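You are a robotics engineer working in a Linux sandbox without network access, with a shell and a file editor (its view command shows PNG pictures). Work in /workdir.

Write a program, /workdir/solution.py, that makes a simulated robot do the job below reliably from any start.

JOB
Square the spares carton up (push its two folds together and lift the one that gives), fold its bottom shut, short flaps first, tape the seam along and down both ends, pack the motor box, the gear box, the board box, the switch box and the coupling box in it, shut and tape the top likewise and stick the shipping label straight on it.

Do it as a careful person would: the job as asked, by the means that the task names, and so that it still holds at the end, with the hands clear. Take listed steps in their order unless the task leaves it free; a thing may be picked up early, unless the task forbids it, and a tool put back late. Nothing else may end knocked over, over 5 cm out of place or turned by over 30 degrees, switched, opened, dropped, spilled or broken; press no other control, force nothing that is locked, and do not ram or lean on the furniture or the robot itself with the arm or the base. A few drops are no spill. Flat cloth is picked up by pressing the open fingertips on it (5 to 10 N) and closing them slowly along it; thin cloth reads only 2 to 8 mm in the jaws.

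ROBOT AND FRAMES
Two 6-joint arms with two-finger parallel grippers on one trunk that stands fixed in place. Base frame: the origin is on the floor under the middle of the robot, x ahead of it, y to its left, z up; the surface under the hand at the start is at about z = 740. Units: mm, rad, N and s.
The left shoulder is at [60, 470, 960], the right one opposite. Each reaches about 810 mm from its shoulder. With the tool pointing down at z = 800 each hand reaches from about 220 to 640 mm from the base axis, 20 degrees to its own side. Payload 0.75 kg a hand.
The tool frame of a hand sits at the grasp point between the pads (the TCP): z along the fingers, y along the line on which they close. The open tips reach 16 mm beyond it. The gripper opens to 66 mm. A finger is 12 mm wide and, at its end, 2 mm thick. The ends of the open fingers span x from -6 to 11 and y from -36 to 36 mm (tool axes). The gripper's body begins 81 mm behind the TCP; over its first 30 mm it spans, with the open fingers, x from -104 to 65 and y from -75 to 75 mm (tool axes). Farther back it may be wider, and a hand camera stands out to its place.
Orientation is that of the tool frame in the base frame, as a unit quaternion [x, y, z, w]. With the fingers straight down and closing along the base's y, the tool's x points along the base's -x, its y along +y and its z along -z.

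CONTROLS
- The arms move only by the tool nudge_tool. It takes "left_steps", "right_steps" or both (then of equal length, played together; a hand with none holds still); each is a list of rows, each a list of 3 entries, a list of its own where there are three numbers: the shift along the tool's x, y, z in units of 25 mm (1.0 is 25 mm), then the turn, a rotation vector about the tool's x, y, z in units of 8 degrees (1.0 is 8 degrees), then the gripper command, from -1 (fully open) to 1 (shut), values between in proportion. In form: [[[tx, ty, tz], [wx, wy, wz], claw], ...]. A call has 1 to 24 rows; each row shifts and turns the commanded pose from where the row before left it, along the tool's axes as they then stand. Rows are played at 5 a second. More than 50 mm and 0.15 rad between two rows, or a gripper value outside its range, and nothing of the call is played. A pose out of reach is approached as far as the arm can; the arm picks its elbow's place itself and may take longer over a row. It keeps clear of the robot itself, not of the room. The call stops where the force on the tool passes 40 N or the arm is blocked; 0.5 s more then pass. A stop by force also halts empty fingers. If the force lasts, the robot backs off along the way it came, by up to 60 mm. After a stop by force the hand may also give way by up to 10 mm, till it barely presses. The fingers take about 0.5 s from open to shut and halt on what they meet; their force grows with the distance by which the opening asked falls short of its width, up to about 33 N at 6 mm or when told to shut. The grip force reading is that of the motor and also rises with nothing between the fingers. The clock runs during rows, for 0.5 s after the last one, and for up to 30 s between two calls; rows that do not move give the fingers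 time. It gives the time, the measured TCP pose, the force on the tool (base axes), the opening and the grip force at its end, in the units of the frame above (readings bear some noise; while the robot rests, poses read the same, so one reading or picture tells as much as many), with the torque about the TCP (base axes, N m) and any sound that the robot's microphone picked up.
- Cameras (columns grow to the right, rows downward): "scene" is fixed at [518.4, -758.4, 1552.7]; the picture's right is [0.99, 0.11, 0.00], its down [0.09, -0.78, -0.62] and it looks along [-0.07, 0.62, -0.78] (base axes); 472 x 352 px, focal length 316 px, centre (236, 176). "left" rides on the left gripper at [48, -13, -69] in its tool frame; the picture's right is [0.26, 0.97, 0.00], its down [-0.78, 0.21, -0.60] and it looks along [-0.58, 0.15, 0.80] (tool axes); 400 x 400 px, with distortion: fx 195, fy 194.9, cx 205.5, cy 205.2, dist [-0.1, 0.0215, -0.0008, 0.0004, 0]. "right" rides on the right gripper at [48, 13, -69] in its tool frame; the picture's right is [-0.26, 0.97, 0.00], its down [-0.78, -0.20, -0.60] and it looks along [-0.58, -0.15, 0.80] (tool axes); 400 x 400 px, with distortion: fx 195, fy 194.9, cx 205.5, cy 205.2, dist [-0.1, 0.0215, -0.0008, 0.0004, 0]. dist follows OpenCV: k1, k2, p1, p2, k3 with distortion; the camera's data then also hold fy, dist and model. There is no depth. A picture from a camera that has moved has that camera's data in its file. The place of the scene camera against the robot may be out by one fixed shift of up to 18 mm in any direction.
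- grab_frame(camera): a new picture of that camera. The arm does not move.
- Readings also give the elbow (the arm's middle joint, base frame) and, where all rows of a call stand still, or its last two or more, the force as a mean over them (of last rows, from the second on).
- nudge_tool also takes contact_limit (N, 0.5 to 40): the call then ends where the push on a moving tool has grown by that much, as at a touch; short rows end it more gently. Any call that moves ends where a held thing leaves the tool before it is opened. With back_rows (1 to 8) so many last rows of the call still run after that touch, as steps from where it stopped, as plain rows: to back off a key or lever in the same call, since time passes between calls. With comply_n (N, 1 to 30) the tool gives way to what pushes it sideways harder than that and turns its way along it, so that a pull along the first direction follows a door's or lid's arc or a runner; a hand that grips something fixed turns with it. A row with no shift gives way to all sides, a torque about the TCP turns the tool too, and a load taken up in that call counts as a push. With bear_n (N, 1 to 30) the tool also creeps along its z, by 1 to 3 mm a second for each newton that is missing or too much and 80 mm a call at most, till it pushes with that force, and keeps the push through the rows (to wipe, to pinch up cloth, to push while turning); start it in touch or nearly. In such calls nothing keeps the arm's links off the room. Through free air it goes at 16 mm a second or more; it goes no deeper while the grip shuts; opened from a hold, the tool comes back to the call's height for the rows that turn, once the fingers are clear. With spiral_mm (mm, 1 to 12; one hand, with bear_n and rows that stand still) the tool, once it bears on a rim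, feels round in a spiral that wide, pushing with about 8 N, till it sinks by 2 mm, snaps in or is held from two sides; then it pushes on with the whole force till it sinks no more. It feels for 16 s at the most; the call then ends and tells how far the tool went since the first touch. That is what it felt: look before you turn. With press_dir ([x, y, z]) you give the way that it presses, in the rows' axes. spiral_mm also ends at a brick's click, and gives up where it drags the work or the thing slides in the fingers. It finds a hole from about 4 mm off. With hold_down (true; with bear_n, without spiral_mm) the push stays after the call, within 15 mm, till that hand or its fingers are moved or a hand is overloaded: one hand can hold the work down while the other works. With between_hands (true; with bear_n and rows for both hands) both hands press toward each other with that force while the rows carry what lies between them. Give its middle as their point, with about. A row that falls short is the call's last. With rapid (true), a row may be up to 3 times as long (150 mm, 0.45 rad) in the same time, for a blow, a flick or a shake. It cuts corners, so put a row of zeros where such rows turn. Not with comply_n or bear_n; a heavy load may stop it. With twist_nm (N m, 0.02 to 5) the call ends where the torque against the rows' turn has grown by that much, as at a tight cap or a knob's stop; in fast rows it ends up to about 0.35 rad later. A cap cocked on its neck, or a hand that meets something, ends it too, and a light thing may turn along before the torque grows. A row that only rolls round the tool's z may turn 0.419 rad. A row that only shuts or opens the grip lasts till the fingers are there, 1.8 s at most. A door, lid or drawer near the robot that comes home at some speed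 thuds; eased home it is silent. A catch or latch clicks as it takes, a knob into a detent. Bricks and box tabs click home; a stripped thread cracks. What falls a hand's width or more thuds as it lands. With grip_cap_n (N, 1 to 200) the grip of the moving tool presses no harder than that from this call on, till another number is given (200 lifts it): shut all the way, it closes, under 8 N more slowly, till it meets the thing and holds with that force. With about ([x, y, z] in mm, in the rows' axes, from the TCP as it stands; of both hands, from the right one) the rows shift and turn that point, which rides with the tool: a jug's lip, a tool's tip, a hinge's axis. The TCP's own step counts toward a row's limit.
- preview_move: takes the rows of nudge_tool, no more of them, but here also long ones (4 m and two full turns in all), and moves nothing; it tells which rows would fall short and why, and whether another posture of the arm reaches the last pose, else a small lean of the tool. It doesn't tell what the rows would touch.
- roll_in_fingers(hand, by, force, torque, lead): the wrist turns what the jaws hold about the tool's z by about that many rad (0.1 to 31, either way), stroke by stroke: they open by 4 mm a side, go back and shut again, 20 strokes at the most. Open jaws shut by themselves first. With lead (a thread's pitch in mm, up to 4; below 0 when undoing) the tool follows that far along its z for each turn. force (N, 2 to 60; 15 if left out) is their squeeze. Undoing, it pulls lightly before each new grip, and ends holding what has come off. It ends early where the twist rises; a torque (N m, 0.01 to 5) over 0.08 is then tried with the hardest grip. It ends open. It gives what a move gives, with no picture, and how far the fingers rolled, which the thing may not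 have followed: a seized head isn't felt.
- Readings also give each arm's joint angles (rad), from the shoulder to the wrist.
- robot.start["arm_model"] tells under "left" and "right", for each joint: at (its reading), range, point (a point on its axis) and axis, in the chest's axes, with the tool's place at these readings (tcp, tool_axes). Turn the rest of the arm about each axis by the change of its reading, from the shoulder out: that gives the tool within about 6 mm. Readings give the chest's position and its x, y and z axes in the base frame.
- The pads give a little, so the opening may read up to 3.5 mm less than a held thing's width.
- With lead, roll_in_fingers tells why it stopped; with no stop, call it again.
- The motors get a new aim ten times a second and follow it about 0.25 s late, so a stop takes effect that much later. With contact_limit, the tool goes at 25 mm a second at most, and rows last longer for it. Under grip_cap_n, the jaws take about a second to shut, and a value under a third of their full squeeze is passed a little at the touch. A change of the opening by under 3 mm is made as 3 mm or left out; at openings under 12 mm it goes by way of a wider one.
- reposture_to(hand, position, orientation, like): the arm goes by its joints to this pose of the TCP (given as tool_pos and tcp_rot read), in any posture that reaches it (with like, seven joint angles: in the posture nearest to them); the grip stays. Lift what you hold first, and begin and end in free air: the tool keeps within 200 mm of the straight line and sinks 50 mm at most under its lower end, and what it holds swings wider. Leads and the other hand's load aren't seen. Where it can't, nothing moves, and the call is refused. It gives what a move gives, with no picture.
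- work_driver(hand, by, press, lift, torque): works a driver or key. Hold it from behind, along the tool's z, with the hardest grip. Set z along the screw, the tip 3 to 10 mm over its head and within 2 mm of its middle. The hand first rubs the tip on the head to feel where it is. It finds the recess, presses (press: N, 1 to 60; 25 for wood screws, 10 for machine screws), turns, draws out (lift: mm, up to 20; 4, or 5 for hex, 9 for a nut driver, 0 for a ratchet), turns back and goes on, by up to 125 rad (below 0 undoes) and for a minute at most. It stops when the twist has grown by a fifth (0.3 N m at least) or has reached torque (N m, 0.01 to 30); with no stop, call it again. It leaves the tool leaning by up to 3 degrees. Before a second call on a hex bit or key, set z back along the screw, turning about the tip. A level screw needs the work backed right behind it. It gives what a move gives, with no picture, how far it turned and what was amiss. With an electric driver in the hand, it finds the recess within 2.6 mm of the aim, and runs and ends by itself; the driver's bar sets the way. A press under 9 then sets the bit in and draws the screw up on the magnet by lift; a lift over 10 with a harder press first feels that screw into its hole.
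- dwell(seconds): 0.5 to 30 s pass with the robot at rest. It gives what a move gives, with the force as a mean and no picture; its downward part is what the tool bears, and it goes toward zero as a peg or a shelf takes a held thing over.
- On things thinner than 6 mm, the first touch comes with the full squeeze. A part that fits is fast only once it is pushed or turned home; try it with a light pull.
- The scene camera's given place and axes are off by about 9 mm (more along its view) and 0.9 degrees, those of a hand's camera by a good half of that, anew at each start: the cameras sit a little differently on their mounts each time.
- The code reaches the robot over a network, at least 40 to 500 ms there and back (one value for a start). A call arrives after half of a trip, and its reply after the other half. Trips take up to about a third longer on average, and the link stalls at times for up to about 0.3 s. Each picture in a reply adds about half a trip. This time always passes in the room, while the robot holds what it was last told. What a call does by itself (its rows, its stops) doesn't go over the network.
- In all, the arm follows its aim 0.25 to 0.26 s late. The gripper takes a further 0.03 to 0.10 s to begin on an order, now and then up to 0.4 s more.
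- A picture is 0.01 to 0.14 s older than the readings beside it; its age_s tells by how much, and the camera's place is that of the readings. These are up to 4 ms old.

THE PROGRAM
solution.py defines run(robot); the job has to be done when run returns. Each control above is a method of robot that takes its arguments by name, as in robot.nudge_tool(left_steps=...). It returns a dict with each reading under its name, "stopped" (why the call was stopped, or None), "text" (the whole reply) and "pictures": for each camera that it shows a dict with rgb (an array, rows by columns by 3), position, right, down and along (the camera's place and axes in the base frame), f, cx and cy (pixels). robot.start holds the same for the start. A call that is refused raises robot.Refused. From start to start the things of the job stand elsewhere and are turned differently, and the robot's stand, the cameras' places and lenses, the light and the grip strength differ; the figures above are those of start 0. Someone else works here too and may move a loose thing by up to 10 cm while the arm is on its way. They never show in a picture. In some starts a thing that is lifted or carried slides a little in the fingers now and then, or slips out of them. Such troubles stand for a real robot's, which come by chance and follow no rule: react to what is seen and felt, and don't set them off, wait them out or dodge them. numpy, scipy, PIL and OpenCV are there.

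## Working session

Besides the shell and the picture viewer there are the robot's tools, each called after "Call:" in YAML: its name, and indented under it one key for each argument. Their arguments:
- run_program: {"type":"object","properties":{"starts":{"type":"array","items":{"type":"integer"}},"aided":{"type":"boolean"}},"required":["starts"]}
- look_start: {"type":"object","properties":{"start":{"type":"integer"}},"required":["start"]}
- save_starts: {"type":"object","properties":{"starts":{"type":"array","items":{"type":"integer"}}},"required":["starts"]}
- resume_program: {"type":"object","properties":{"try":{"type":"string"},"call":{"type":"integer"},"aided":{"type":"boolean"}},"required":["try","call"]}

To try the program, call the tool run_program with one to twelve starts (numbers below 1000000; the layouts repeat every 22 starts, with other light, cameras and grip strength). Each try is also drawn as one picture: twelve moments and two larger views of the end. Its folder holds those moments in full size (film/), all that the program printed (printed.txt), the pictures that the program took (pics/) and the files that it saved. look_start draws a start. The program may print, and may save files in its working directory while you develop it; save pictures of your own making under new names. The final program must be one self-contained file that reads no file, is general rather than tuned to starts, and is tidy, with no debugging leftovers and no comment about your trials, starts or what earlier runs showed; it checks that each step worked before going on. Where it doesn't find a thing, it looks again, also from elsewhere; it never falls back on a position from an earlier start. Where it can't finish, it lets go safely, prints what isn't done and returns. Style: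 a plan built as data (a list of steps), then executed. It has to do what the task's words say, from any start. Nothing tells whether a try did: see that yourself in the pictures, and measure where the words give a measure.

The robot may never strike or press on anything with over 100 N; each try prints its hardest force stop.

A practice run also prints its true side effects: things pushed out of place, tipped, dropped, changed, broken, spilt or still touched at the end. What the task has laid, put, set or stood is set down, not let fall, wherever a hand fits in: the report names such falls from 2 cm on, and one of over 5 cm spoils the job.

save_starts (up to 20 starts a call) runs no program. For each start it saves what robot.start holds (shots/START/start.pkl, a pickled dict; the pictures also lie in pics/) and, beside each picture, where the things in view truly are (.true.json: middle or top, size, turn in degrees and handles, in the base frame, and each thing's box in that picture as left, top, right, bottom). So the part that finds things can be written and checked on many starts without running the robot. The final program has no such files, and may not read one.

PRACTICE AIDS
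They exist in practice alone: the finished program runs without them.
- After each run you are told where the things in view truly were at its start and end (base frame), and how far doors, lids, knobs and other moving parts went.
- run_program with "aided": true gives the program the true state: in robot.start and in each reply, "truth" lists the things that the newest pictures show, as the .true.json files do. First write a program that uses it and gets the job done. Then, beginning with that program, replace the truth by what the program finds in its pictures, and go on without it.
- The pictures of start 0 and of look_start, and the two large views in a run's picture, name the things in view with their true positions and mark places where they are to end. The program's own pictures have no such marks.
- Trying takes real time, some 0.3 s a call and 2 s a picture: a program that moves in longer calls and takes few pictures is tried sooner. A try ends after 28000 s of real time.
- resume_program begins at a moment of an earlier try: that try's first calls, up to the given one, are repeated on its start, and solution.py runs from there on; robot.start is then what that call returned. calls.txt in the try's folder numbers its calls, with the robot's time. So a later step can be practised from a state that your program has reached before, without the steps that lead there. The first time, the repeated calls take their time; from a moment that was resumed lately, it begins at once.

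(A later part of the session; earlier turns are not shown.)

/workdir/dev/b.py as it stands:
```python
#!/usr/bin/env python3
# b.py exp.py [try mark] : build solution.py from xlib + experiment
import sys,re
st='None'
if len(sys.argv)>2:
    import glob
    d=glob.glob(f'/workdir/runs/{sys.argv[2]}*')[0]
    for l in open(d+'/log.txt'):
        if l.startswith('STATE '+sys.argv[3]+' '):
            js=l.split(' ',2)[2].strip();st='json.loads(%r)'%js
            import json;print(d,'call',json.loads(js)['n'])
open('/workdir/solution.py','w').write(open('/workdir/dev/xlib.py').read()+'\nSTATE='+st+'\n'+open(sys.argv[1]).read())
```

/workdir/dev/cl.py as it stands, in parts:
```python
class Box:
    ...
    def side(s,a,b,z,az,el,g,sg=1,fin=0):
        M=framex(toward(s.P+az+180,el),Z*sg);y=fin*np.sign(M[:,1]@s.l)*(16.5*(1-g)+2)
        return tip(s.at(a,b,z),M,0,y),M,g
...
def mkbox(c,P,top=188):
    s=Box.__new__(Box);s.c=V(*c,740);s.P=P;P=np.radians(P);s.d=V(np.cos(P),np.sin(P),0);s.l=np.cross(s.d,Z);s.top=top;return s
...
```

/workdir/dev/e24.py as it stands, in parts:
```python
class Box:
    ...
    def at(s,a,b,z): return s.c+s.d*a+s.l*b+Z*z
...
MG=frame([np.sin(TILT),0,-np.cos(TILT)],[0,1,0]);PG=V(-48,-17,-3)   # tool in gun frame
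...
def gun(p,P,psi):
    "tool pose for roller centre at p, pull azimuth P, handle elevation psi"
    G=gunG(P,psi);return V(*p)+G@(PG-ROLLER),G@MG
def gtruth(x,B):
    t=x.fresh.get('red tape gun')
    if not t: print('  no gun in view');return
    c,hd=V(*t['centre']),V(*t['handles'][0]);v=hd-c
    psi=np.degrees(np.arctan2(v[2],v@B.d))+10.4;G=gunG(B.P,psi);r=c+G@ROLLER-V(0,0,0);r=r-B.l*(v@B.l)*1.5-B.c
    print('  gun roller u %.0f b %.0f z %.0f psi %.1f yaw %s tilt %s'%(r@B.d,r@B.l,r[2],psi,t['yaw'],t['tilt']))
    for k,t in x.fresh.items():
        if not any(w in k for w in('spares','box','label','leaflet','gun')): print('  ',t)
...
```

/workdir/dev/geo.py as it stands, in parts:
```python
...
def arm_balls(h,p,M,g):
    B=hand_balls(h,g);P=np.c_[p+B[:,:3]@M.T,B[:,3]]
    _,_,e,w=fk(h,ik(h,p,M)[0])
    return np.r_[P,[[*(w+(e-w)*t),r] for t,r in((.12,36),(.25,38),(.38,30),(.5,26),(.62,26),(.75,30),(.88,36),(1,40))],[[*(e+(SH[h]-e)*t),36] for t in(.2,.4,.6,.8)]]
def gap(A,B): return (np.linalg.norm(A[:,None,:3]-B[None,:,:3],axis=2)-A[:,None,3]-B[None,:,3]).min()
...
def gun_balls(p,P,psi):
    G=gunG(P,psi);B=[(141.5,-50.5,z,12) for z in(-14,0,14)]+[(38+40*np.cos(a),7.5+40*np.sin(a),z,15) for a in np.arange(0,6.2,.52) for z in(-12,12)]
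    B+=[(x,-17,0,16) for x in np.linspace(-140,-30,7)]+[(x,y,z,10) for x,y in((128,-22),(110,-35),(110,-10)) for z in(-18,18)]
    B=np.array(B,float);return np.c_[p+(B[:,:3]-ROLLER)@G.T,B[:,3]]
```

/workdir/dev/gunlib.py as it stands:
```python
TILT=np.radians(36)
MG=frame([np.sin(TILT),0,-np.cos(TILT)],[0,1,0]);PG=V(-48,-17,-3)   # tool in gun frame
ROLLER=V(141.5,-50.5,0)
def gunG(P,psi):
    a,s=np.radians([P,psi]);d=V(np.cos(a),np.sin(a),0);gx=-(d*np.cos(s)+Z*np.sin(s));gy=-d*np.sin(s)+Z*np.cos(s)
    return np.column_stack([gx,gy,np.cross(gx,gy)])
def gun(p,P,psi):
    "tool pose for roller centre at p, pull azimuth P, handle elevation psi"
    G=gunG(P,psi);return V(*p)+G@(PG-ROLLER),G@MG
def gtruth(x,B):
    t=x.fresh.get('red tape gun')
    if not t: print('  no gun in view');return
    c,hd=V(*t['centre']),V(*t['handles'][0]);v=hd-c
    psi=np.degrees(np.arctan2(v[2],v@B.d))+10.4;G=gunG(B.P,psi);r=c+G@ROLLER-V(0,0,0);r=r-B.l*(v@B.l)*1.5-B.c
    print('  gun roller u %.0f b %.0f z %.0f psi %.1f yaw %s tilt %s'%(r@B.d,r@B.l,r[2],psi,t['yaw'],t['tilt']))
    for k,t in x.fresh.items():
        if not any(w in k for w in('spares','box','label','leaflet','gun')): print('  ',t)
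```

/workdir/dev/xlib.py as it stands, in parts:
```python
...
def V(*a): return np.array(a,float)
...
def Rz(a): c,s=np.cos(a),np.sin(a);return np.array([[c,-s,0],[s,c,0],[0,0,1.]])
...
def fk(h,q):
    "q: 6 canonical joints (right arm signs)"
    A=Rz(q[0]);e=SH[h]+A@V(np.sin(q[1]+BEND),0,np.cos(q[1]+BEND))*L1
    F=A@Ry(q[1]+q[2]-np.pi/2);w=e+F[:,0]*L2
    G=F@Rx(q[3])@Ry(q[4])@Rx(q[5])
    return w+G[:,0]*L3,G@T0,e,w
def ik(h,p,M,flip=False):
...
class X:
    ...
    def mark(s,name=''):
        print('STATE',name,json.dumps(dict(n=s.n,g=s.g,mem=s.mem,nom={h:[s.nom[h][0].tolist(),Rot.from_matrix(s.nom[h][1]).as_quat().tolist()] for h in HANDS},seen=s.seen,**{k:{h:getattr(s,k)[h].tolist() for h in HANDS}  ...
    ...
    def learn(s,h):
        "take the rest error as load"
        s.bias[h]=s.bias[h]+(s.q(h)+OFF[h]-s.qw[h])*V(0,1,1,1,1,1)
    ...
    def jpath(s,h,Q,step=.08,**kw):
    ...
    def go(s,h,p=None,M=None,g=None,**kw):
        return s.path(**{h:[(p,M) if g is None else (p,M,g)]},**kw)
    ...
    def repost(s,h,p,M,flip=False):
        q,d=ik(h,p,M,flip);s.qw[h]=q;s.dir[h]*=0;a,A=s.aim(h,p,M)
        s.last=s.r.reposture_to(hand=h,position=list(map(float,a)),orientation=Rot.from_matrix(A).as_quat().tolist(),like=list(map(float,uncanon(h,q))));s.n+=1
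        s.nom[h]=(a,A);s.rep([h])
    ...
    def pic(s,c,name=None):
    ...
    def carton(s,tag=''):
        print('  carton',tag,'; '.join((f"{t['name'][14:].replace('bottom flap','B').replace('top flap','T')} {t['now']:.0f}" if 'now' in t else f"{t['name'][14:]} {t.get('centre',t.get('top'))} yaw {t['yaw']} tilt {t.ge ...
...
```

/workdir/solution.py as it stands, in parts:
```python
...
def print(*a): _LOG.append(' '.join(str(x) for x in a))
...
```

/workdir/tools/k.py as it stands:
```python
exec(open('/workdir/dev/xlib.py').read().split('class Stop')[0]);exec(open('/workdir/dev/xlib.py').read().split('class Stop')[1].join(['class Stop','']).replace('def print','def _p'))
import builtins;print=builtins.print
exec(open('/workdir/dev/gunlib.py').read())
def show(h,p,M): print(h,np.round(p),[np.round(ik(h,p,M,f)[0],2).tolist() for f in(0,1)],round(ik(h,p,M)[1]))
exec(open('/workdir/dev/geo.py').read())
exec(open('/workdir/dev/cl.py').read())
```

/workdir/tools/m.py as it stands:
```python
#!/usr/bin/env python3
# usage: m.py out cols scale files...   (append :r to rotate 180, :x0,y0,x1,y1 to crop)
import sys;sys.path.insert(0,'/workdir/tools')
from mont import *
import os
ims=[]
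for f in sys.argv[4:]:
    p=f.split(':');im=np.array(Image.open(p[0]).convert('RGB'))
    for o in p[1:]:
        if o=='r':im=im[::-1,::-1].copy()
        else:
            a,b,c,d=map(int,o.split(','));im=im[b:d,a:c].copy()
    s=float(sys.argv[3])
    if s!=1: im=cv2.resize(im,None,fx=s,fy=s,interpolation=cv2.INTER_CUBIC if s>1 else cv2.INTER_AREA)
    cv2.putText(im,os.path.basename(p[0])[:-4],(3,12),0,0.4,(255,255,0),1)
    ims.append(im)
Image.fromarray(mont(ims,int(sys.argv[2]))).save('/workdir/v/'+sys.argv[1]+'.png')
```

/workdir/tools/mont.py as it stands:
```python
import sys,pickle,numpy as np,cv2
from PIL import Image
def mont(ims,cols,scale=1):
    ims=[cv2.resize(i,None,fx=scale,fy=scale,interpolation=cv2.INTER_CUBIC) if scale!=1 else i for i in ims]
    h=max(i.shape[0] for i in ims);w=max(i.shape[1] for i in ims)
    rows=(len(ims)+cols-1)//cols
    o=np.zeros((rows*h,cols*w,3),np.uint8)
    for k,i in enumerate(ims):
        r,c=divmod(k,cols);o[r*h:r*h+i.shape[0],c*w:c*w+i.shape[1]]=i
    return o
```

Call:
resume_program:
  try: "049_start1"
  call: 209
  aided: true

```text
start 1: the program ran to its end; ended at 268 s after 2 calls; force stops 0; side effects: sc carton back bottom is still touched; sc carton front bottom is still touched; sc gun is still touched; picture: runs/051_start1/film.png
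truly, at the start (base frame, mm): motor box middle [375.0, 85.0, 763.0], turned -87.0 degrees; spares carton inside top [445.0, -125.0, 828.0], turned -90.0 degrees; gear box middle [424.0, 287.0, 756.0], turned 179.0 degrees; board box middle [484.0, 161.0, 751.0], turned 162.0 degrees; switch box middle [553.0, 245.0, 753.0], turned -156.0 degrees; coupling box middle [508.0, 78.0, 755.0], turned 30.0 degrees; shipping label middle [645.0, 175.0, 815.0], turned -90.0 degrees; spares carton left bottom flap middle [400.0, -90.0, 749.0], turned to 0.0 degrees (shut 90.0, open 0.0); spares carton front bottom flap middle [396.0, -125.0, 742.0], turned to 0.0 degrees (shut 90.0, open 0.0); spares carton left wall middle [490.0, -90.0, 749.0], turned to 2.0 degrees (shut 90.0, open 0.0); spares carton back bottom flap middle [396.0, -295.0, 752.0], turned to 0.0 degrees (shut 90.0, open 0.0); spares carton right bottom flap middle [400.0, -330.0, 745.0], turned to -0.0 degrees (shut 90.0, open 0.0); spares carton back wall middle [490.0, -295.0, 752.0], turned to 178.0 degrees (shut 90.0, open 0.0); spares carton left top flap middle [580.0, -90.0, 749.0], turned to 0.0 degrees (shut 90.0, open 0.0); spares carton front top flap middle [584.0, -125.0, 742.0], turned to 0.0 degrees (shut 90.0, open 0.0); spares carton right wall middle [490.0, -330.0, 745.0], turned to 2.0 degrees (shut 90.0, open 0.0)
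truly, at the end (base frame, mm): spares carton middle [402.0, -204.0, 876.0], turned -57.0 degrees; motor box middle [375.0, 85.0, 763.0], turned -87.0 degrees; spares carton inside top [475.0, -157.0, 921.0], turned -57.0 degrees; spares carton left bottom flap middle [432.0, -88.0, 923.0], turned to 90.0 degrees (shut 90.0, open 0.0); red tape gun middle [606.0, -540.0, 1365.0], turned -55.0 degrees; spares carton left wall middle [408.0, -53.0, 876.0], turned to 91.3 degrees (shut 90.0, open 0.0); spares carton back bottom flap middle [509.0, -130.0, 927.0], turned to 90.3 degrees (shut 90.0, open 0.0); spares carton front bottom flap middle [438.0, -181.0, 927.0], turned to 90.0 degrees (shut 90.0, open 0.0); spares carton right bottom flap middle [516.0, -222.0, 923.0], turned to 90.0 degrees (shut 90.0, open 0.0); spares carton front top flap middle [404.0, -203.0, 783.0], turned to 2.8 degrees (shut 90.0, open 0.0); spares carton right wall middle [540.0, -258.0, 876.0], turned to 91.3 degrees (shut 90.0, open 0.0); spares carton right top flap middle [540.0, -258.0, 786.0], turned to -0.0 degrees (shut 90.0, open 0.0); label feeder middle [671.0, 175.0, 777.0], turned -90.0 degrees
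truly, parts that move: spares carton left bottom flap turns from 90 (shut) to 0 (open) degrees: 0 at the start, 0 to 90 on the way, 90 at the end; spares carton front bottom flap turns from 90 (shut) to 0 (open) degrees: 0 at the start, 0 to 90 on the way, 90 at the end; spares carton left wall turns from 90 (shut) to 0 (open) degrees: 2 at the start, 2 to 91.3 on the way, 91.3 at the end; spares carton back bottom flap turns from 90 (shut) to 0 (open) degrees: 0 at the start, 0 to 90.3 on the way, 90.3 at the end; spares carton right bottom flap turns from 90 (shut) to 0 (open) degrees: -0 at the start, -0 to 90 on the way, 90 at the end; spares carton back wall turns from 90 (shut) to 0 (open) degrees: 178 at the start, 88.7 to 178 on the way, 88.7 at the end; spares carton left top flap turns from 90 (shut) to 0 (open) degrees: 0 at the start, 0 to 0 on the way, 0 at the end; spares carton front top flap turns from 90 (shut) to 0 (open) degrees: 0 at the start, 0 to 2.8 on the way, 2.8 at the end
```

```bash
cd /workdir; dev/p 051 220; python3 tools/m.py a 2 1.6 runs/051*/s2.png runs/051*/s3.png
```

```text
/workdir/runs/051_start1
  box [ 474.  -155.5  740. ] 122.8
[-0.1, -0.18, 1.76, 0.2, 0.96, -0.34]
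#211 r at [ 581.2 -518.6 1343.8] e [  47.5 -275.9  170.8] r [-66.4 -41.3  -0.7] F [-6.6  2.  -2.3] g 21.8 
   >> right hand out of reach, approached as far as the arm can: row 23 (row 23: the arm can't take that pose from this posture; short by 21.0 mm and 0.105 rad)
   q [-0.11, -0.1, 1.51, 1.52, 0.05, -0.18]
stoppedTraceback (most recent call last):
  File "/workdir/tools/m.py", line 8, in <module>
    p=f.split(':');im=np.array(Image.open(p[0]).convert('RGB'))
                               ~~~~~~~~~~^^^^^^
    fp = builtins.open(filename, "rb")
FileNotFoundError: [Errno 2] No such file or directory: 'runs/051*/s2.png'
```

```bash
cd /workdir; cat dev/cl.py dev/gunlib.py > dev/e24.py; cat >> dev/e24.py <<'E'
def main(x):
    x.pic('scene');B=Box(x);d,l=B.d,B.l;h='right'
    T=lambda u,z,psi:gun(B.at(u,0,z),B.P,psi)
    x.qw[h]=ik(h,V(480,-480,1100),Rz(np.radians(10))@MG)[0];q1=ik(h,*T(-165,250,62),True)[0]
    x.jpath(h,[[-.1,-.1,1.7,1.5,.35,0]]);x.repost(h,*fk(h,V(-.1,-.1,1.7,1.6,-.35,0))[:2],True)
    x.jpath(h,[[-.1,-.1,1.5,2.5,-.6,0],q1])
    x.learn(h);x.go(h,*T(-165,250,62));x.pic('scene','s2');gtruth(x,B);x.carton();x.mark('up')
    x.go(h,*T(-160,145,68),v=15);x.pic('scene','s3');gtruth(x,B);x.carton();x.mark('far')
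E
python3 dev/b.py dev/e24.py 049 end
```

```text
/workdir/runs/049_start1 call 209
```

Call:
resume_program:
  try: "049_start1"
  call: 209
  aided: true

```text
start 1: the program ran to its end; ended at 278 s after 8 calls; force stops 0; side effects: sc carton back bottom is still touched; sc carton front bottom is still touched; sc gun is still touched; sc gun does not stay where it was left; picture: runs/052_start1/film.png
truly, at the start (base frame, mm): motor box middle [375.0, 85.0, 763.0], turned -87.0 degrees; spares carton inside top [445.0, -125.0, 828.0], turned -90.0 degrees; gear box middle [424.0, 287.0, 756.0], turned 179.0 degrees; board box middle [484.0, 161.0, 751.0], turned 162.0 degrees; switch box middle [553.0, 245.0, 753.0], turned -156.0 degrees; coupling box middle [508.0, 78.0, 755.0], turned 30.0 degrees; shipping label middle [645.0, 175.0, 815.0], turned -90.0 degrees; spares carton left bottom flap middle [400.0, -90.0, 749.0], turned to 0.0 degrees (shut 90.0, open 0.0); spares carton front bottom flap middle [396.0, -125.0, 742.0], turned to 0.0 degrees (shut 90.0, open 0.0); spares carton left wall middle [490.0, -90.0, 749.0], turned to 2.0 degrees (shut 90.0, open 0.0); spares carton back bottom flap middle [396.0, -295.0, 752.0], turned to 0.0 degrees (shut 90.0, open 0.0); spares carton right bottom flap middle [400.0, -330.0, 745.0], turned to -0.0 degrees (shut 90.0, open 0.0); spares carton back wall middle [490.0, -295.0, 752.0], turned to 178.0 degrees (shut 90.0, open 0.0); spares carton left top flap middle [580.0, -90.0, 749.0], turned to 0.0 degrees (shut 90.0, open 0.0); spares carton front top flap middle [584.0, -125.0, 742.0], turned to 0.0 degrees (shut 90.0, open 0.0); spares carton right wall middle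 [490.0, -330.0, 745.0], turned to 2.0 degrees (shut 90.0, open 0.0)
truly, at the end (base frame, mm): spares carton middle [402.0, -204.0, 876.0], turned -57.0 degrees; motor box middle [375.0, 85.0, 763.0], turned -87.0 degrees; spares carton inside top [475.0, -157.0, 921.0], turned -57.0 degrees; shipping label middle [645.0, 175.0, 815.0], turned -90.0 degrees; spares carton left bottom flap middle [432.0, -89.0, 923.0], turned to 90.0 degrees (shut 90.0, open 0.0); red tape gun middle [564.0, -276.0, 1046.0], turned -48.0 degrees; spares carton left wall middle [408.0, -53.0, 876.0], turned to 91.3 degrees (shut 90.0, open 0.0); spares carton back bottom flap middle [509.0, -130.0, 927.0], turned to 90.3 degrees (shut 90.0, open 0.0); spares carton front bottom flap middle [438.0, -181.0, 927.0], turned to 90.0 degrees (shut 90.0, open 0.0); spares carton right bottom flap middle [516.0, -222.0, 923.0], turned to 90.0 degrees (shut 90.0, open 0.0); spares carton right wall middle [540.0, -258.0, 876.0], turned to 91.3 degrees (shut 90.0, open 0.0); spares carton front top flap middle [404.0, -203.0, 783.0], turned to 2.8 degrees (shut 90.0, open 0.0); spares carton right top flap middle [540.0, -258.0, 786.0], turned to -0.0 degrees (shut 90.0, open 0.0); label feeder middle [671.0, 175.0, 777.0], turned -90.0 degrees; leaflet middle [899.0, -210.0, 873.0], turned -90.0 degrees
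truly, parts that move: spares carton left bottom flap turns from 90 (shut) to 0 (open) degrees: 0 at the start, 0 to 90 on the way, 90 at the end; spares carton front bottom flap turns from 90 (shut) to 0 (open) degrees: 0 at the start, 0 to 90 on the way, 90 at the end; spares carton left wall turns from 90 (shut) to 0 (open) degrees: 2 at the start, 2 to 91.3 on the way, 91.3 at the end; spares carton back bottom flap turns from 90 (shut) to 0 (open) degrees: 0 at the start, 0 to 90.3 on the way, 90.3 at the end; spares carton right bottom flap turns from 90 (shut) to 0 (open) degrees: -0 at the start, -0 to 90 on the way, 90 at the end; spares carton back wall turns from 90 (shut) to 0 (open) degrees: 178 at the start, 88.7 to 178 on the way, 88.7 at the end; spares carton left top flap turns from 90 (shut) to 0 (open) degrees: 0 at the start, 0 to 0 on the way, 0 at the end; spares carton front top flap turns from 90 (shut) to 0 (open) degrees: 0 at the start, 0 to 2.8 on the way, 2.8 at the end
```

```bash
cd /workdir; dev/p 052 220; python3 tools/m.py a 2 1.6 runs/052*/s2.png runs/052*/s3.png
```

```text
/workdir/runs/052_start1
  box [ 474.  -155.5  740. ] 122.8
#211 r at [ 581.5 -459.2 1242.4] e [ 0.2 -5.6 -3. ] r [ 1.9  0.1 -0.4] F [-8.7  0.9 -5. ] g 21.8 
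   q [-0.11, -0.1, 1.71, 1.56, 0.36, -0.03]
#212 r at [ 568.9 -592.6 1240.4] e [ 1.2 -2.9 -7.8] r [0.9 0.5 0. ] F [-0.3 -0.6  0.1] g 21.8 
#213 r at [ 531.5 -237.5 1157.2] e [ -2.2   5.2 -15.8] r [-0.7  2.4  0. ] F [-0.4  2.   0.2] g 21.8 
   q [0.56, 0.02, 1.52, 2.73, -0.69, -0.08]
#214 r at [ 533.5 -235.4 1160.6] e [ -0.2   7.2 -12.4] r [-0.5  1.1  0.6] F [ 3.1  2.8 -3.3] g 21.8 
  gun roller u -152 b 17 z 246 psi 63.1 yaw -53.0 tilt 91
  carton   [402.0, -204.0, 876.0] yaw -57.0 tilt 90; back B 90; back wall 89; front B 90; front T 3; left B 90; left wall 91; right B 90; right wall 91
#216 r at [ 542.7 -253.9 1074.4] e [1.2 1.  1.2] r [ 0.3 -0.5  0.3] F [0.  0.1 0.4] g 21.8 
  gun roller u -155 b 19 z 156 psi 68.7 yaw -48.0 tilt 93
  carton   [402.0, -204.0, 876.0] yaw -57.0 tilt 90; back B 90; back wall 89; front B 90; front T 3; left B 90; left wall 91; right B 90; right wall 91
```

View /workdir/v/a.png

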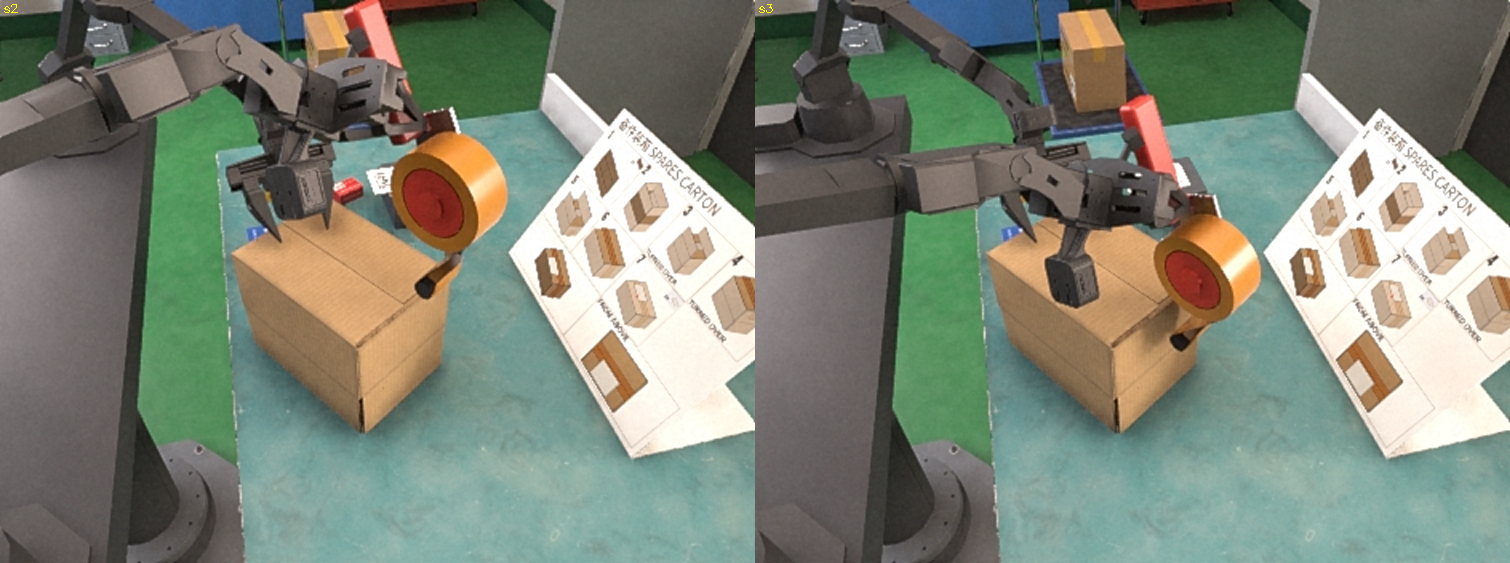

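```bash
cd /workdir; cat dev/cl.py dev/gunlib.py > dev/e25.py; cat >> dev/e25.py <<'E'
def main(x):
    x.pic('scene');B=Box(x);d,l=B.d,B.l;h='right'
    T=lambda u,z,psi:gun(B.at(u,-10,z),B.P,psi)
    for i,s in enumerate(((-150,150,70),(-138,150,73),(-126,150,74),(-126,175,72),(-126,195,68),(-110,192,62),(-80,190,58),(-40,190,56))):
        x.go(h,*T(*s),v=6);x.pic('scene',f's{i}');gtruth(x,B);x.carton();x.mark(f's{i}')
E
python3 dev/b.py dev/e25.py 052 far
```

```text
/workdir/runs/052_start1 call 217
```

Call:
resume_program:
  try: "052_start1"
  call: 217
  aided: true

```text
start 1: the program ran to its end; ended at 292 s after 17 calls; force stops 0; side effects: sc carton back bottom is still touched; sc carton front bottom is still touched; sc gun is still touched; picture: runs/053_start1/film.png
truly, at the start (base frame, mm): motor box middle [375.0, 85.0, 763.0], turned -87.0 degrees; spares carton inside top [445.0, -125.0, 828.0], turned -90.0 degrees; gear box middle [424.0, 287.0, 756.0], turned 179.0 degrees; board box middle [484.0, 161.0, 751.0], turned 162.0 degrees; switch box middle [553.0, 245.0, 753.0], turned -156.0 degrees; coupling box middle [508.0, 78.0, 755.0], turned 30.0 degrees; shipping label middle [645.0, 175.0, 815.0], turned -90.0 degrees; spares carton left bottom flap middle [400.0, -90.0, 749.0], turned to 0.0 degrees (shut 90.0, open 0.0); spares carton front bottom flap middle [396.0, -125.0, 742.0], turned to 0.0 degrees (shut 90.0, open 0.0); spares carton left wall middle [490.0, -90.0, 749.0], turned to 2.0 degrees (shut 90.0, open 0.0); spares carton back bottom flap middle [396.0, -295.0, 752.0], turned to 0.0 degrees (shut 90.0, open 0.0); spares carton right bottom flap middle [400.0, -330.0, 745.0], turned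 to -0.0 degrees (shut 90.0, open 0.0); spares carton back wall middle [490.0, -295.0, 752.0], turned to 178.0 degrees (shut 90.0, open 0.0); spares carton left top flap middle [580.0, -90.0, 749.0], turned to 0.0 degrees (shut 90.0, open 0.0); spares carton front top flap middle [584.0, -125.0, 742.0], turned to 0.0 degrees (shut 90.0, open 0.0); spares carton right wall middle [490.0, -330.0, 745.0], turned to 2.0 degrees (shut 90.0, open 0.0)
truly, at the end (base frame, mm): spares carton middle [402.0, -204.0, 876.0], turned -57.0 degrees; motor box middle [375.0, 85.0, 763.0], turned -87.0 degrees; spares carton inside top [475.0, -157.0, 921.0], turned -57.0 degrees; gear box middle [424.0, 287.0, 756.0], turned 179.0 degrees; shipping label middle [645.0, 175.0, 815.0], turned -90.0 degrees; spares carton left bottom flap middle [432.0, -89.0, 923.0], turned to 90.0 degrees (shut 90.0, open 0.0); red tape gun middle [470.0, -151.0, 1087.0], turned -50.0 degrees; spares carton left wall middle [408.0, -53.0, 876.0], turned to 91.3 degrees (shut 90.0, open 0.0); spares carton back bottom flap middle [509.0, -130.0, 927.0], turned to 90.3 degrees (shut 90.0, open 0.0); spares carton front bottom flap middle [438.0, -181.0, 927.0], turned to 90.1 degrees (shut 90.0, open 0.0); spares carton right bottom flap middle [515.0, -222.0, 923.0], turned to 90.0 degrees (shut 90.0, open 0.0); spares carton front top flap middle [403.0, -203.0, 783.0], turned to 2.8 degrees (shut 90.0, open 0.0); spares carton right wall middle [540.0, -258.0, 876.0], turned to 91.3 degrees (shut 90.0, open 0.0); spares carton right top flap middle [540.0, -258.0, 786.0], turned to -0.0 degrees (shut 90.0, open 0.0); label feeder middle [671.0, 175.0, 777.0], turned -90.0 degrees
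truly, parts that move: spares carton left bottom flap turns from 90 (shut) to 0 (open) degrees: 0 at the start, 0 to 90 on the way, 90 at the end; spares carton front bottom flap turns from 90 (shut) to 0 (open) degrees: 0 at the start, 0 to 90.2 on the way, 90.1 at the end; spares carton left wall turns from 90 (shut) to 0 (open) degrees: 2 at the start, 2 to 91.3 on the way, 91.3 at the end; spares carton back bottom flap turns from 90 (shut) to 0 (open) degrees: 0 at the start, 0 to 90.3 on the way, 90.3 at the end; spares carton right bottom flap turns from 90 (shut) to 0 (open) degrees: -0 at the start, -0 to 90 on the way, 90 at the end; spares carton back wall turns from 90 (shut) to 0 (open) degrees: 178 at the start, 88.7 to 178 on the way, 88.7 at the end; spares carton left top flap turns from 90 (shut) to 0 (open) degrees: 0 at the start, 0 to 0 on the way, 0 at the end; spares carton front top flap turns from 90 (shut) to 0 (open) degrees: 0 at the start, 0 to 2.8 on the way, 2.8 at the end
```

```bash
cd /workdir; dev/p 053 220; python3 tools/m.py a 4 2.2 $(for i in 0 1 2 3 4 5 6 7; do echo runs/053_start1/s$i.png:150,90,310,250; done)
```

```text
/workdir/runs/053_start1
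  box [ 474.  -155.5  740. ] 122.8
#219 r at [ 532.4 -256.  1079.8] e [1.1 1.4 0.3] r [ 0.1 -0.3  0. ] F [10.9  7.4 -4.9] g 21.8 
  gun roller u -145 b 8 z 159 psi 70.7 yaw -49.0 tilt 92
  carton   [402.0, -204.0, 876.0] yaw -57.0 tilt 90; back B 90; back wall 89; front B 90; front T 3; left B 90; left wall 91; right B 90; right wall 91
#221 r at [ 531.4 -254.3 1082.9] e [1.2 1.4 1.8] r [-0.2 -0.8  0.3] F [ 1.9  2.7 -9.4] g 21.8 
  gun roller u -134 b 9 z 162 psi 73.6 yaw -46.0 tilt 93
  carton   [402.0, -204.0, 876.0] yaw -57.0 tilt 90; back B 90; back wall 89; front B 90; front T 3; left B 90; left wall 91; right B 90; right wall 91
#223 r at [ 531.5 -254.9 1084. ] e [ 6.  -6.5  2.6] r [-0.8 -1.  -0.1] F [ 4.9 -1.4 -9.4] g 21.8 
  gun roller u -136 b 6 z 163 psi 73.2 yaw -47.0 tilt 92
  carton   [402.0, -204.0, 876.0] yaw -57.0 tilt 90; back B 90; back wall 89; front B 90; front T 3; left B 90; left wall 91; right B 90; right wall 91
#225 r at [ 526.9 -248.1 1108.8] e [ 5.  -5.4  3.2] r [-0.7 -1.   0.1] F [ 4.3 -1.2 -9.6] g 21.8 
  gun roller u -133 b 7 z 189 psi 71.4 yaw -48.0 tilt 92
  carton   [402.0, -204.0, 876.0] yaw -57.0 tilt 90; back B 90; back wall 89; front B 90; front T 3; left B 90; left wall 91; right B 90; right wall 91
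#227 r at [ 515.5 -230.8 1124.7] e [0.8 0.9 1.4] r [ 0.5 -0.3  0.2] F [ 2.8  1.1 -9.6] g 21.8 
  gun roller u -122 b 8 z 207 psi 68.3 yaw -48.0 tilt 93
  carton   [402.0, -204.0, 876.0] yaw -57.0 tilt 90; back B 90; back wall 89; front B 90; front T 3; left B 90; left wall 91; right B 90; right wall 91
#229 r at [ 495.1 -200.5 1116.1] e [-0.4  1.3  1.1] r [ 0.6 -0.1  0.4] F [ 0.5 -1.6 -0.1] g 21.8 
  gun roller u -101 b 8 z 202 psi 63.0 yaw -50.0 tilt 92
  carton   [402.0, -204.0, 876.0] yaw -57.0 tilt 90; back B 90; back wall 89; front B 90; front T 3; left B 90; left wall 91; right B 90; right wall 91
#231 r at [ 472.  -162.5 1111.7] e [-0.4  3.5  3.3] r [ 1.1 -0.4  0.7] F [-5.6 -7.8 -5.5] g 21.8 
  gun roller u -68 b 9 z 200 psi 59.5 yaw -50.0 tilt 92
  carton   [402.0, -204.0, 876.0] yaw -57.0 tilt 90; back B 90; back wall 89; front B 90; front T 3; left B 90; left wall 91; right B 90; right wall 91
#233 r at [ 447.1 -123.9 1109.2] e [-0.3  3.3  3.4] r [ 1.1 -0.3  0.6] F [-5.6 -9.3 -5.6] g 21.8 
  gun roller u -28 b 9 z 201 psi 57.5 yaw -50.0 tilt 92
  carton   [402.0, -204.0, 876.0] yaw -57.0 tilt 90; back B 90; back wall 89; front B 90; front T 3; left B 90; left wall 91; right B 90; right wall 91
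```

View /workdir/v/a.png

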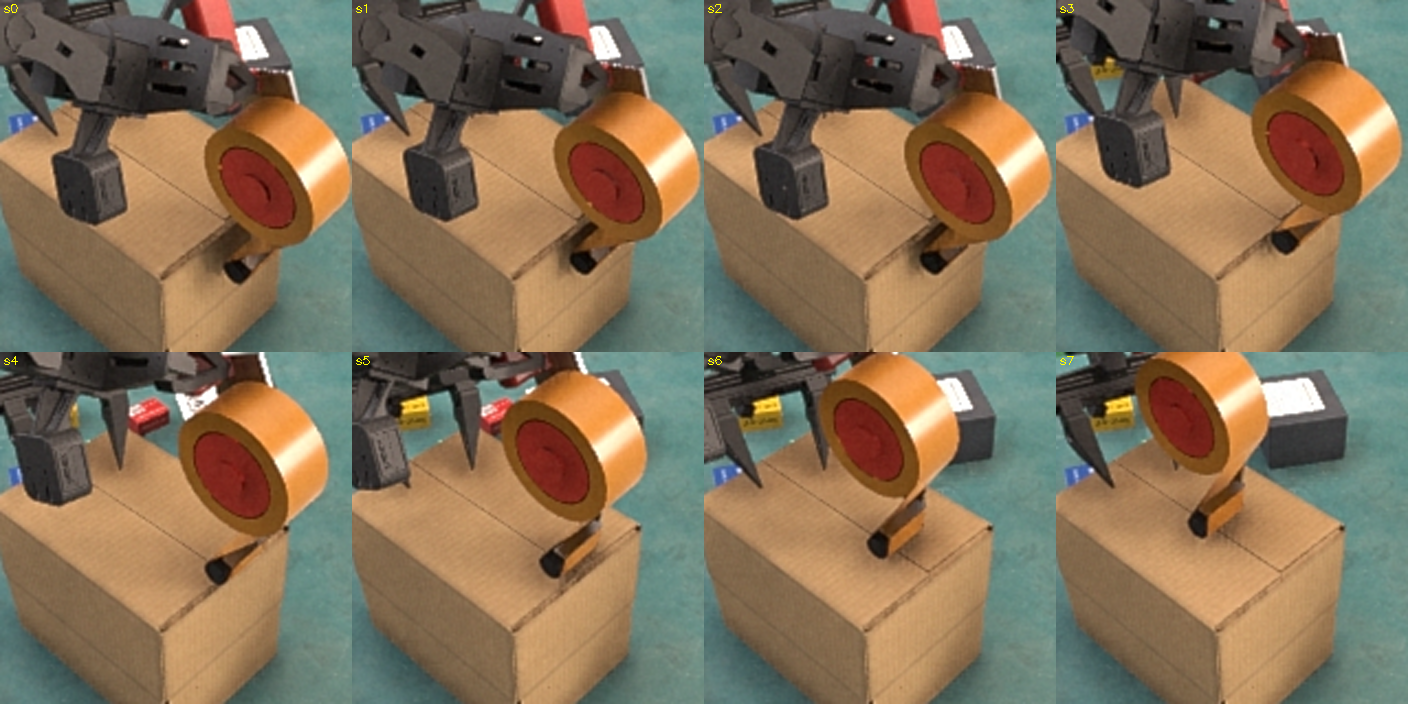

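```bash
cd /workdir; grep -h "gun(\[" runs/03[12]_start1/solution.py | cut -c1-150; cat dev/cl.py dev/gunlib.py > dev/e26.py; cat >> dev/e26.py <<'E'
def main(x):
    x.pic('scene');B=Box(x);d,l=B.d,B.l;h='right'
    T=lambda u,z,psi:gun(B.at(u,-18,z),B.P,psi)
    for i,s in enumerate(((-40,170,56),(-15,170,56),(-15,200,65),(-50,200,78),(-50,170,78),(-20,170,78),(-10,170,90),(10,170,90))):
        x.go(h,*T(*s),v=6);x.pic('scene',f's{i}');gtruth(x,B);x.mark(f's{i}')
E
python3 dev/b.py dev/e26.py 053 s7; cat > /tmp/g2.py <<'E'
exec(open('tools/k.py').read())
import builtins;print=builtins.print
B=mkbox((475,-154),123)
for u,z,psi in ((-40,170,56),(-15,170,56),(-15,200,65),(-50,200,78),(-50,170,78),(-20,170,78),(-10,170,90),(10,170,90)):
    p,M=gun(B.at(u,-18,z),123,psi);print(np.round(ik('right',p,M,True)[0],2).tolist(),gap(arm_balls('right',p,M,.3),arm_balls('left',*B.side(70,0,189,-20,38,-1,-1))),gap(gun_balls(B.at(u+10,0,z),123,psi),arm_balls('left',*B.side(70,0,189,-20,38,-1,-1))))
E
python3 /tmp/g2.py
```

```text
    x.go(h,*gun([560,-300,800],180,60),v=15);show('b')
    x.go(h,*gun([560,-300,770],180,60),v=5);show('c')
    x.go(h,*gun([560,-300,750],180,60),v=5);show('d')
    x.go(h,*gun([500,-300,750],180,60),v=8);show('e')
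    x.go(h,*gun([420,-300,750],180,60),v=8);show('f')
    x.go(h,*gun([420,-300,750],180,90),v=8);show('g')
    x.go(h,*gun([420,-300,750],180,115),v=8);show('h')
    x.go(h,*gun([420,-300,750],180,135),v=8);show('i')
    x.go(h,*gun([400,-300,820],180,120),v=8);show('j')
    x.go(h,*gun([560,-300,735],180,60),v=5);show('c')
    x.go(h,*gun([560,-300,720],180,60),v=5);show('d')
    x.go(h,*gun([500,-300,720],180,60),v=8);show('e')
    x.go(h,*gun([400,-300,720],180,60),v=8);show('f')
    x.go(h,*gun([400,-300,740],180,100),v=8);show('g')
    x.go(h,*gun([390,-300,820],180,100),v=8);show('h')
/workdir/runs/053_start1 call 234
[0.97, 0.07, 1.74, 2.06, -0.77, 0.69] 29.65964777817041 22.575029873694106
[1.03, 0.1, 1.7, 2.05, -0.82, 0.72] 12.102262193960307 3.41468149900723
[0.92, 0.02, 1.64, 2.32, -0.76, 0.52] 55.03270253580352 44.907719162681744
[0.63, -0.05, 1.67, 2.83, -0.59, 0.12] 123.271935781981 85.11972601354465
[0.63, -0.04, 1.76, 2.78, -0.5, 0.18] 109.74105751639905 87.92461679716521
[0.72, -0.03, 1.75, 2.66, -0.54, 0.34] 85.12539604907371 59.84544128882298
[0.56, -0.04, 1.77, -3.12, -0.48, -0.03] 114.76296464260946 50.86627007241411
[0.62, -0.04, 1.76, 3.06, -0.48, 0.1] 96.24360959407588 34.11927825557672
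```

```bash
cd /workdir; sed -i 's/((-40,170,56),(-15,170,56),(-15,200,65),(-50,200,78),(-50,170,78),(-20,170,78),(-10,170,90),(10,170,90))/((-45,170,58),(-25,170,58),(-25,200,65),(-50,200,78),(-50,165,78),(-20,165,78),(-10,165,85),(10,165,86))/' dev/e26.py; python3 dev/b.py dev/e26.py 053 s7
```

```text
/workdir/runs/053_start1 call 234
```

Call:
resume_program:
  try: "053_start1"
  call: 234
  aided: true

```text
start 1: the program ran to its end; ended at 308 s after 17 calls; force stops 0; side effects: sc carton back bottom is still touched; sc carton front bottom is still touched; sc gun is still touched; picture: runs/054_start1/film.png
truly, at the start (base frame, mm): motor box middle [375.0, 85.0, 763.0], turned -87.0 degrees; spares carton inside top [445.0, -125.0, 828.0], turned -90.0 degrees; gear box middle [424.0, 287.0, 756.0], turned 179.0 degrees; board box middle [484.0, 161.0, 751.0], turned 162.0 degrees; switch box middle [553.0, 245.0, 753.0], turned -156.0 degrees; coupling box middle [508.0, 78.0, 755.0], turned 30.0 degrees; shipping label middle [645.0, 175.0, 815.0], turned -90.0 degrees; spares carton left bottom flap middle [400.0, -90.0, 749.0], turned to 0.0 degrees (shut 90.0, open 0.0); spares carton front bottom flap middle [396.0, -125.0, 742.0], turned to 0.0 degrees (shut 90.0, open 0.0); spares carton left wall middle [490.0, -90.0, 749.0], turned to 2.0 degrees (shut 90.0, open 0.0); spares carton back bottom flap middle [396.0, -295.0, 752.0], turned to 0.0 degrees (shut 90.0, open 0.0); spares carton right bottom flap middle [400.0, -330.0, 745.0], turned to -0.0 degrees (shut 90.0, open 0.0); spares carton back wall middle [490.0, -295.0, 752.0], turned to 178.0 degrees (shut 90.0, open 0.0); spares carton left top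 flap middle [580.0, -90.0, 749.0], turned to 0.0 degrees (shut 90.0, open 0.0); spares carton front top flap middle [584.0, -125.0, 742.0], turned to 0.0 degrees (shut 90.0, open 0.0); spares carton right wall middle [490.0, -330.0, 745.0], turned to 2.0 degrees (shut 90.0, open 0.0)
truly, at the end (base frame, mm): spares carton middle [401.0, -205.0, 876.0], turned -57.0 degrees; motor box middle [375.0, 85.0, 763.0], turned -87.0 degrees; spares carton inside top [474.0, -158.0, 921.0], turned -57.0 degrees; gear box middle [424.0, 287.0, 756.0], turned 179.0 degrees; shipping label middle [645.0, 175.0, 815.0], turned -90.0 degrees; spares carton left bottom flap middle [431.0, -89.0, 923.0], turned to 90.0 degrees (shut 90.0, open 0.0); red tape gun middle [484.0, -191.0, 1085.0], turned -33.0 degrees; spares carton left wall middle [407.0, -53.0, 876.0], turned to 91.3 degrees (shut 90.0, open 0.0); spares carton back bottom flap middle [508.0, -131.0, 927.0], turned to 90.3 degrees (shut 90.0, open 0.0); spares carton front bottom flap middle [437.0, -181.0, 927.0], turned to 90.3 degrees (shut 90.0, open 0.0); spares carton right bottom flap middle [514.0, -223.0, 923.0], turned to 90.0 degrees (shut 90.0, open 0.0); spares carton front top flap middle [403.0, -203.0, 783.0], turned to 3.4 degrees (shut 90.0, open 0.0); spares carton right wall middle [539.0, -258.0, 876.0], turned to 91.3 degrees (shut 90.0, open 0.0); spares carton right top flap middle [539.0, -258.0, 786.0], turned to -0.0 degrees (shut 90.0, open 0.0); label feeder middle [671.0, 175.0, 777.0], turned -90.0 degrees
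truly, parts that move: spares carton left bottom flap turns from 90 (shut) to 0 (open) degrees: 0 at the start, 0 to 90 on the way, 90 at the end; spares carton front bottom flap turns from 90 (shut) to 0 (open) degrees: 0 at the start, 0 to 90.3 on the way, 90.3 at the end; spares carton left wall turns from 90 (shut) to 0 (open) degrees: 2 at the start, 2 to 91.3 on the way, 91.3 at the end; spares carton back bottom flap turns from 90 (shut) to 0 (open) degrees: 0 at the start, 0 to 90.3 on the way, 90.3 at the end; spares carton right bottom flap turns from 90 (shut) to 0 (open) degrees: -0 at the start, -0 to 90 on the way, 90 at the end; spares carton back wall turns from 90 (shut) to 0 (open) degrees: 178 at the start, 178 to 178 on the way, 178 at the end; spares carton left top flap turns from 90 (shut) to 0 (open) degrees: 0 at the start, 0 to 0 on the way, 0 at the end; spares carton front top flap turns from 90 (shut) to 0 (open) degrees: 0 at the start, 0 to 3.4 on the way, 3.4 at the end
```

```bash
cd /workdir; dev/p 054 220; python3 tools/m.py a 4 2.2 $(for i in 0 1 2 3 4 5 6 7; do echo runs/054_start1/s$i.png:140,70,300,230; done)
```

```text
/workdir/runs/054_start1
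  box [ 474.  -155.5  740. ] 122.8
#236 r at [ 444.2 -135.3 1109.7] e [-2.6  5.6 21.2] r [ 1.1 -2.4  2. ] F [3.  7.6 7.2] g 21.8 
   >> heard: rip
  gun roller u -32 b 7 z 200 psi 58.5 yaw -46.0 tilt 94
#238 r at [ 440.4 -124.2 1107.8] e [ 4.5 -0.1 19.4] r [ 0.2 -2.6  1. ] F [-2.2 -7.6  2.2] g 21.8 
  gun roller u -27 b 8 z 201 psi 56.6 yaw -48.0 tilt 94
#240 r at [ 448.6 -140.3 1127.4] e [0.6 2.6 1.5] r [ 0.8 -0.4  0.7] F [  0.    3.6 -10.1] g 21.8 
   >> heard: rip
  gun roller u -18 b 0 z 211 psi 65.8 yaw -49.0 tilt 93
#242 r at [ 484.5 -200.5 1130.1] e [-0.4 -0.4 -2.2] r [-0.3 -0.3  0.4] F [ 4.4  5.6 -4.6] g 21.8 
  gun roller u -50 b -4 z 208 psi 77.9 yaw -45.0 tilt 92
#244 r at [ 488.5 -199.2 1120.9] e [ 3.6  0.9 23.6] r [ 1.5 -3.7  0.6] F [ 4.2  1.8 12.6] g 21.8 
   >> heard: rip
  gun roller u -53 b 0 z 200 psi 77.4 yaw -44.0 tilt 93
#246 r at [ 473.4 -174.2 1121. ] e [ 4.7  0.6 23.7] r [ 1.4 -3.3  0.7] F [-0.5 -2.9  5.5] g 21.8 
   >> heard: rip
  gun roller u -22 b -1 z 200 psi 77.7 yaw -48.0 tilt 92
#248 r at [ 479.  -188.3 1120.5] e [ 3.1 -2.1 23.8] r [ 1.5 -3.5  0.3] F [5.6 4.8 6. ] g 21.8 
   >> heard: rip
  gun roller u -15 b -5 z 200 psi 84.6 yaw -36.0 tilt 92
#250 r at [ 469.1 -174.7 1119.5] e [ 2.2 -2.5 23.1] r [ 1.7 -3.2  0.1] F [-3.6 -7.2  2.9] g 21.8 
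   >> heard: rip
  gun roller u 5 b -7 z 200 psi 85.7 yaw -33.0 tilt 92
```

View /workdir/v/a.png

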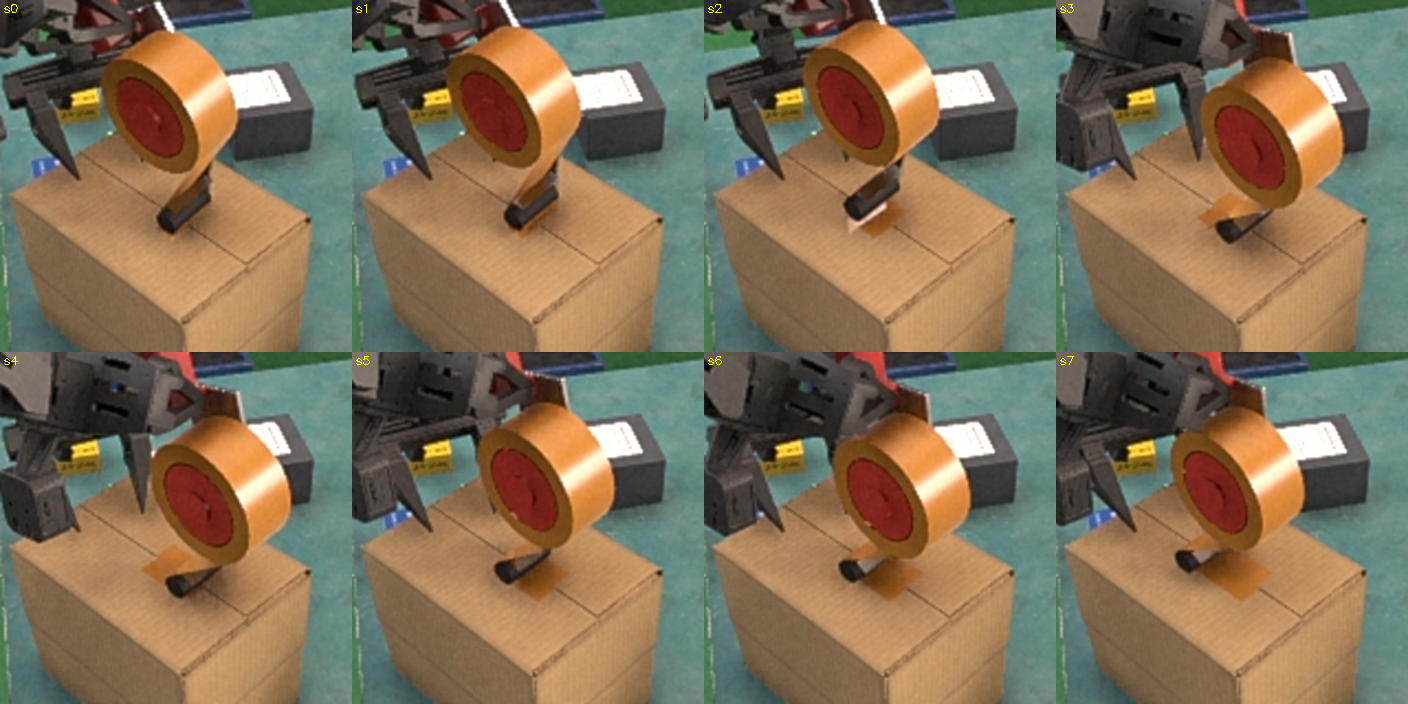

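```bash
cd /workdir
cat dev/cl.py dev/gunlib.py > dev/e27.py; cat >> dev/e27.py <<'E'
def main(x):
    x.pic('scene');B=Box(x);d,l=B.d,B.l;h='right'
    T=lambda u,z,psi:gun(B.at(u,-15,z),B.P,psi)
    x.go('left',*B.side(70,0,168,-20,38,-1,-1),v=5)
    for i,s in enumerate(((-138,135,73),(-126,135,74),(-120,135,74),(-114,135,74),(-108,135,74),(-108,160,73),(-112,182,70),(-105,182,64),(-90,178,60),(-50,178,58))):
        x.go(h,*T(*s),v=6);x.pic('scene',f's{i}');gtruth(x,B);print('   c',x.fresh['spares carton']['centre']);x.mark(f's{i}')
E
python3 dev/b.py dev/e27.py 053 s1
```

```text
/workdir/runs/053_start1 call 222
```

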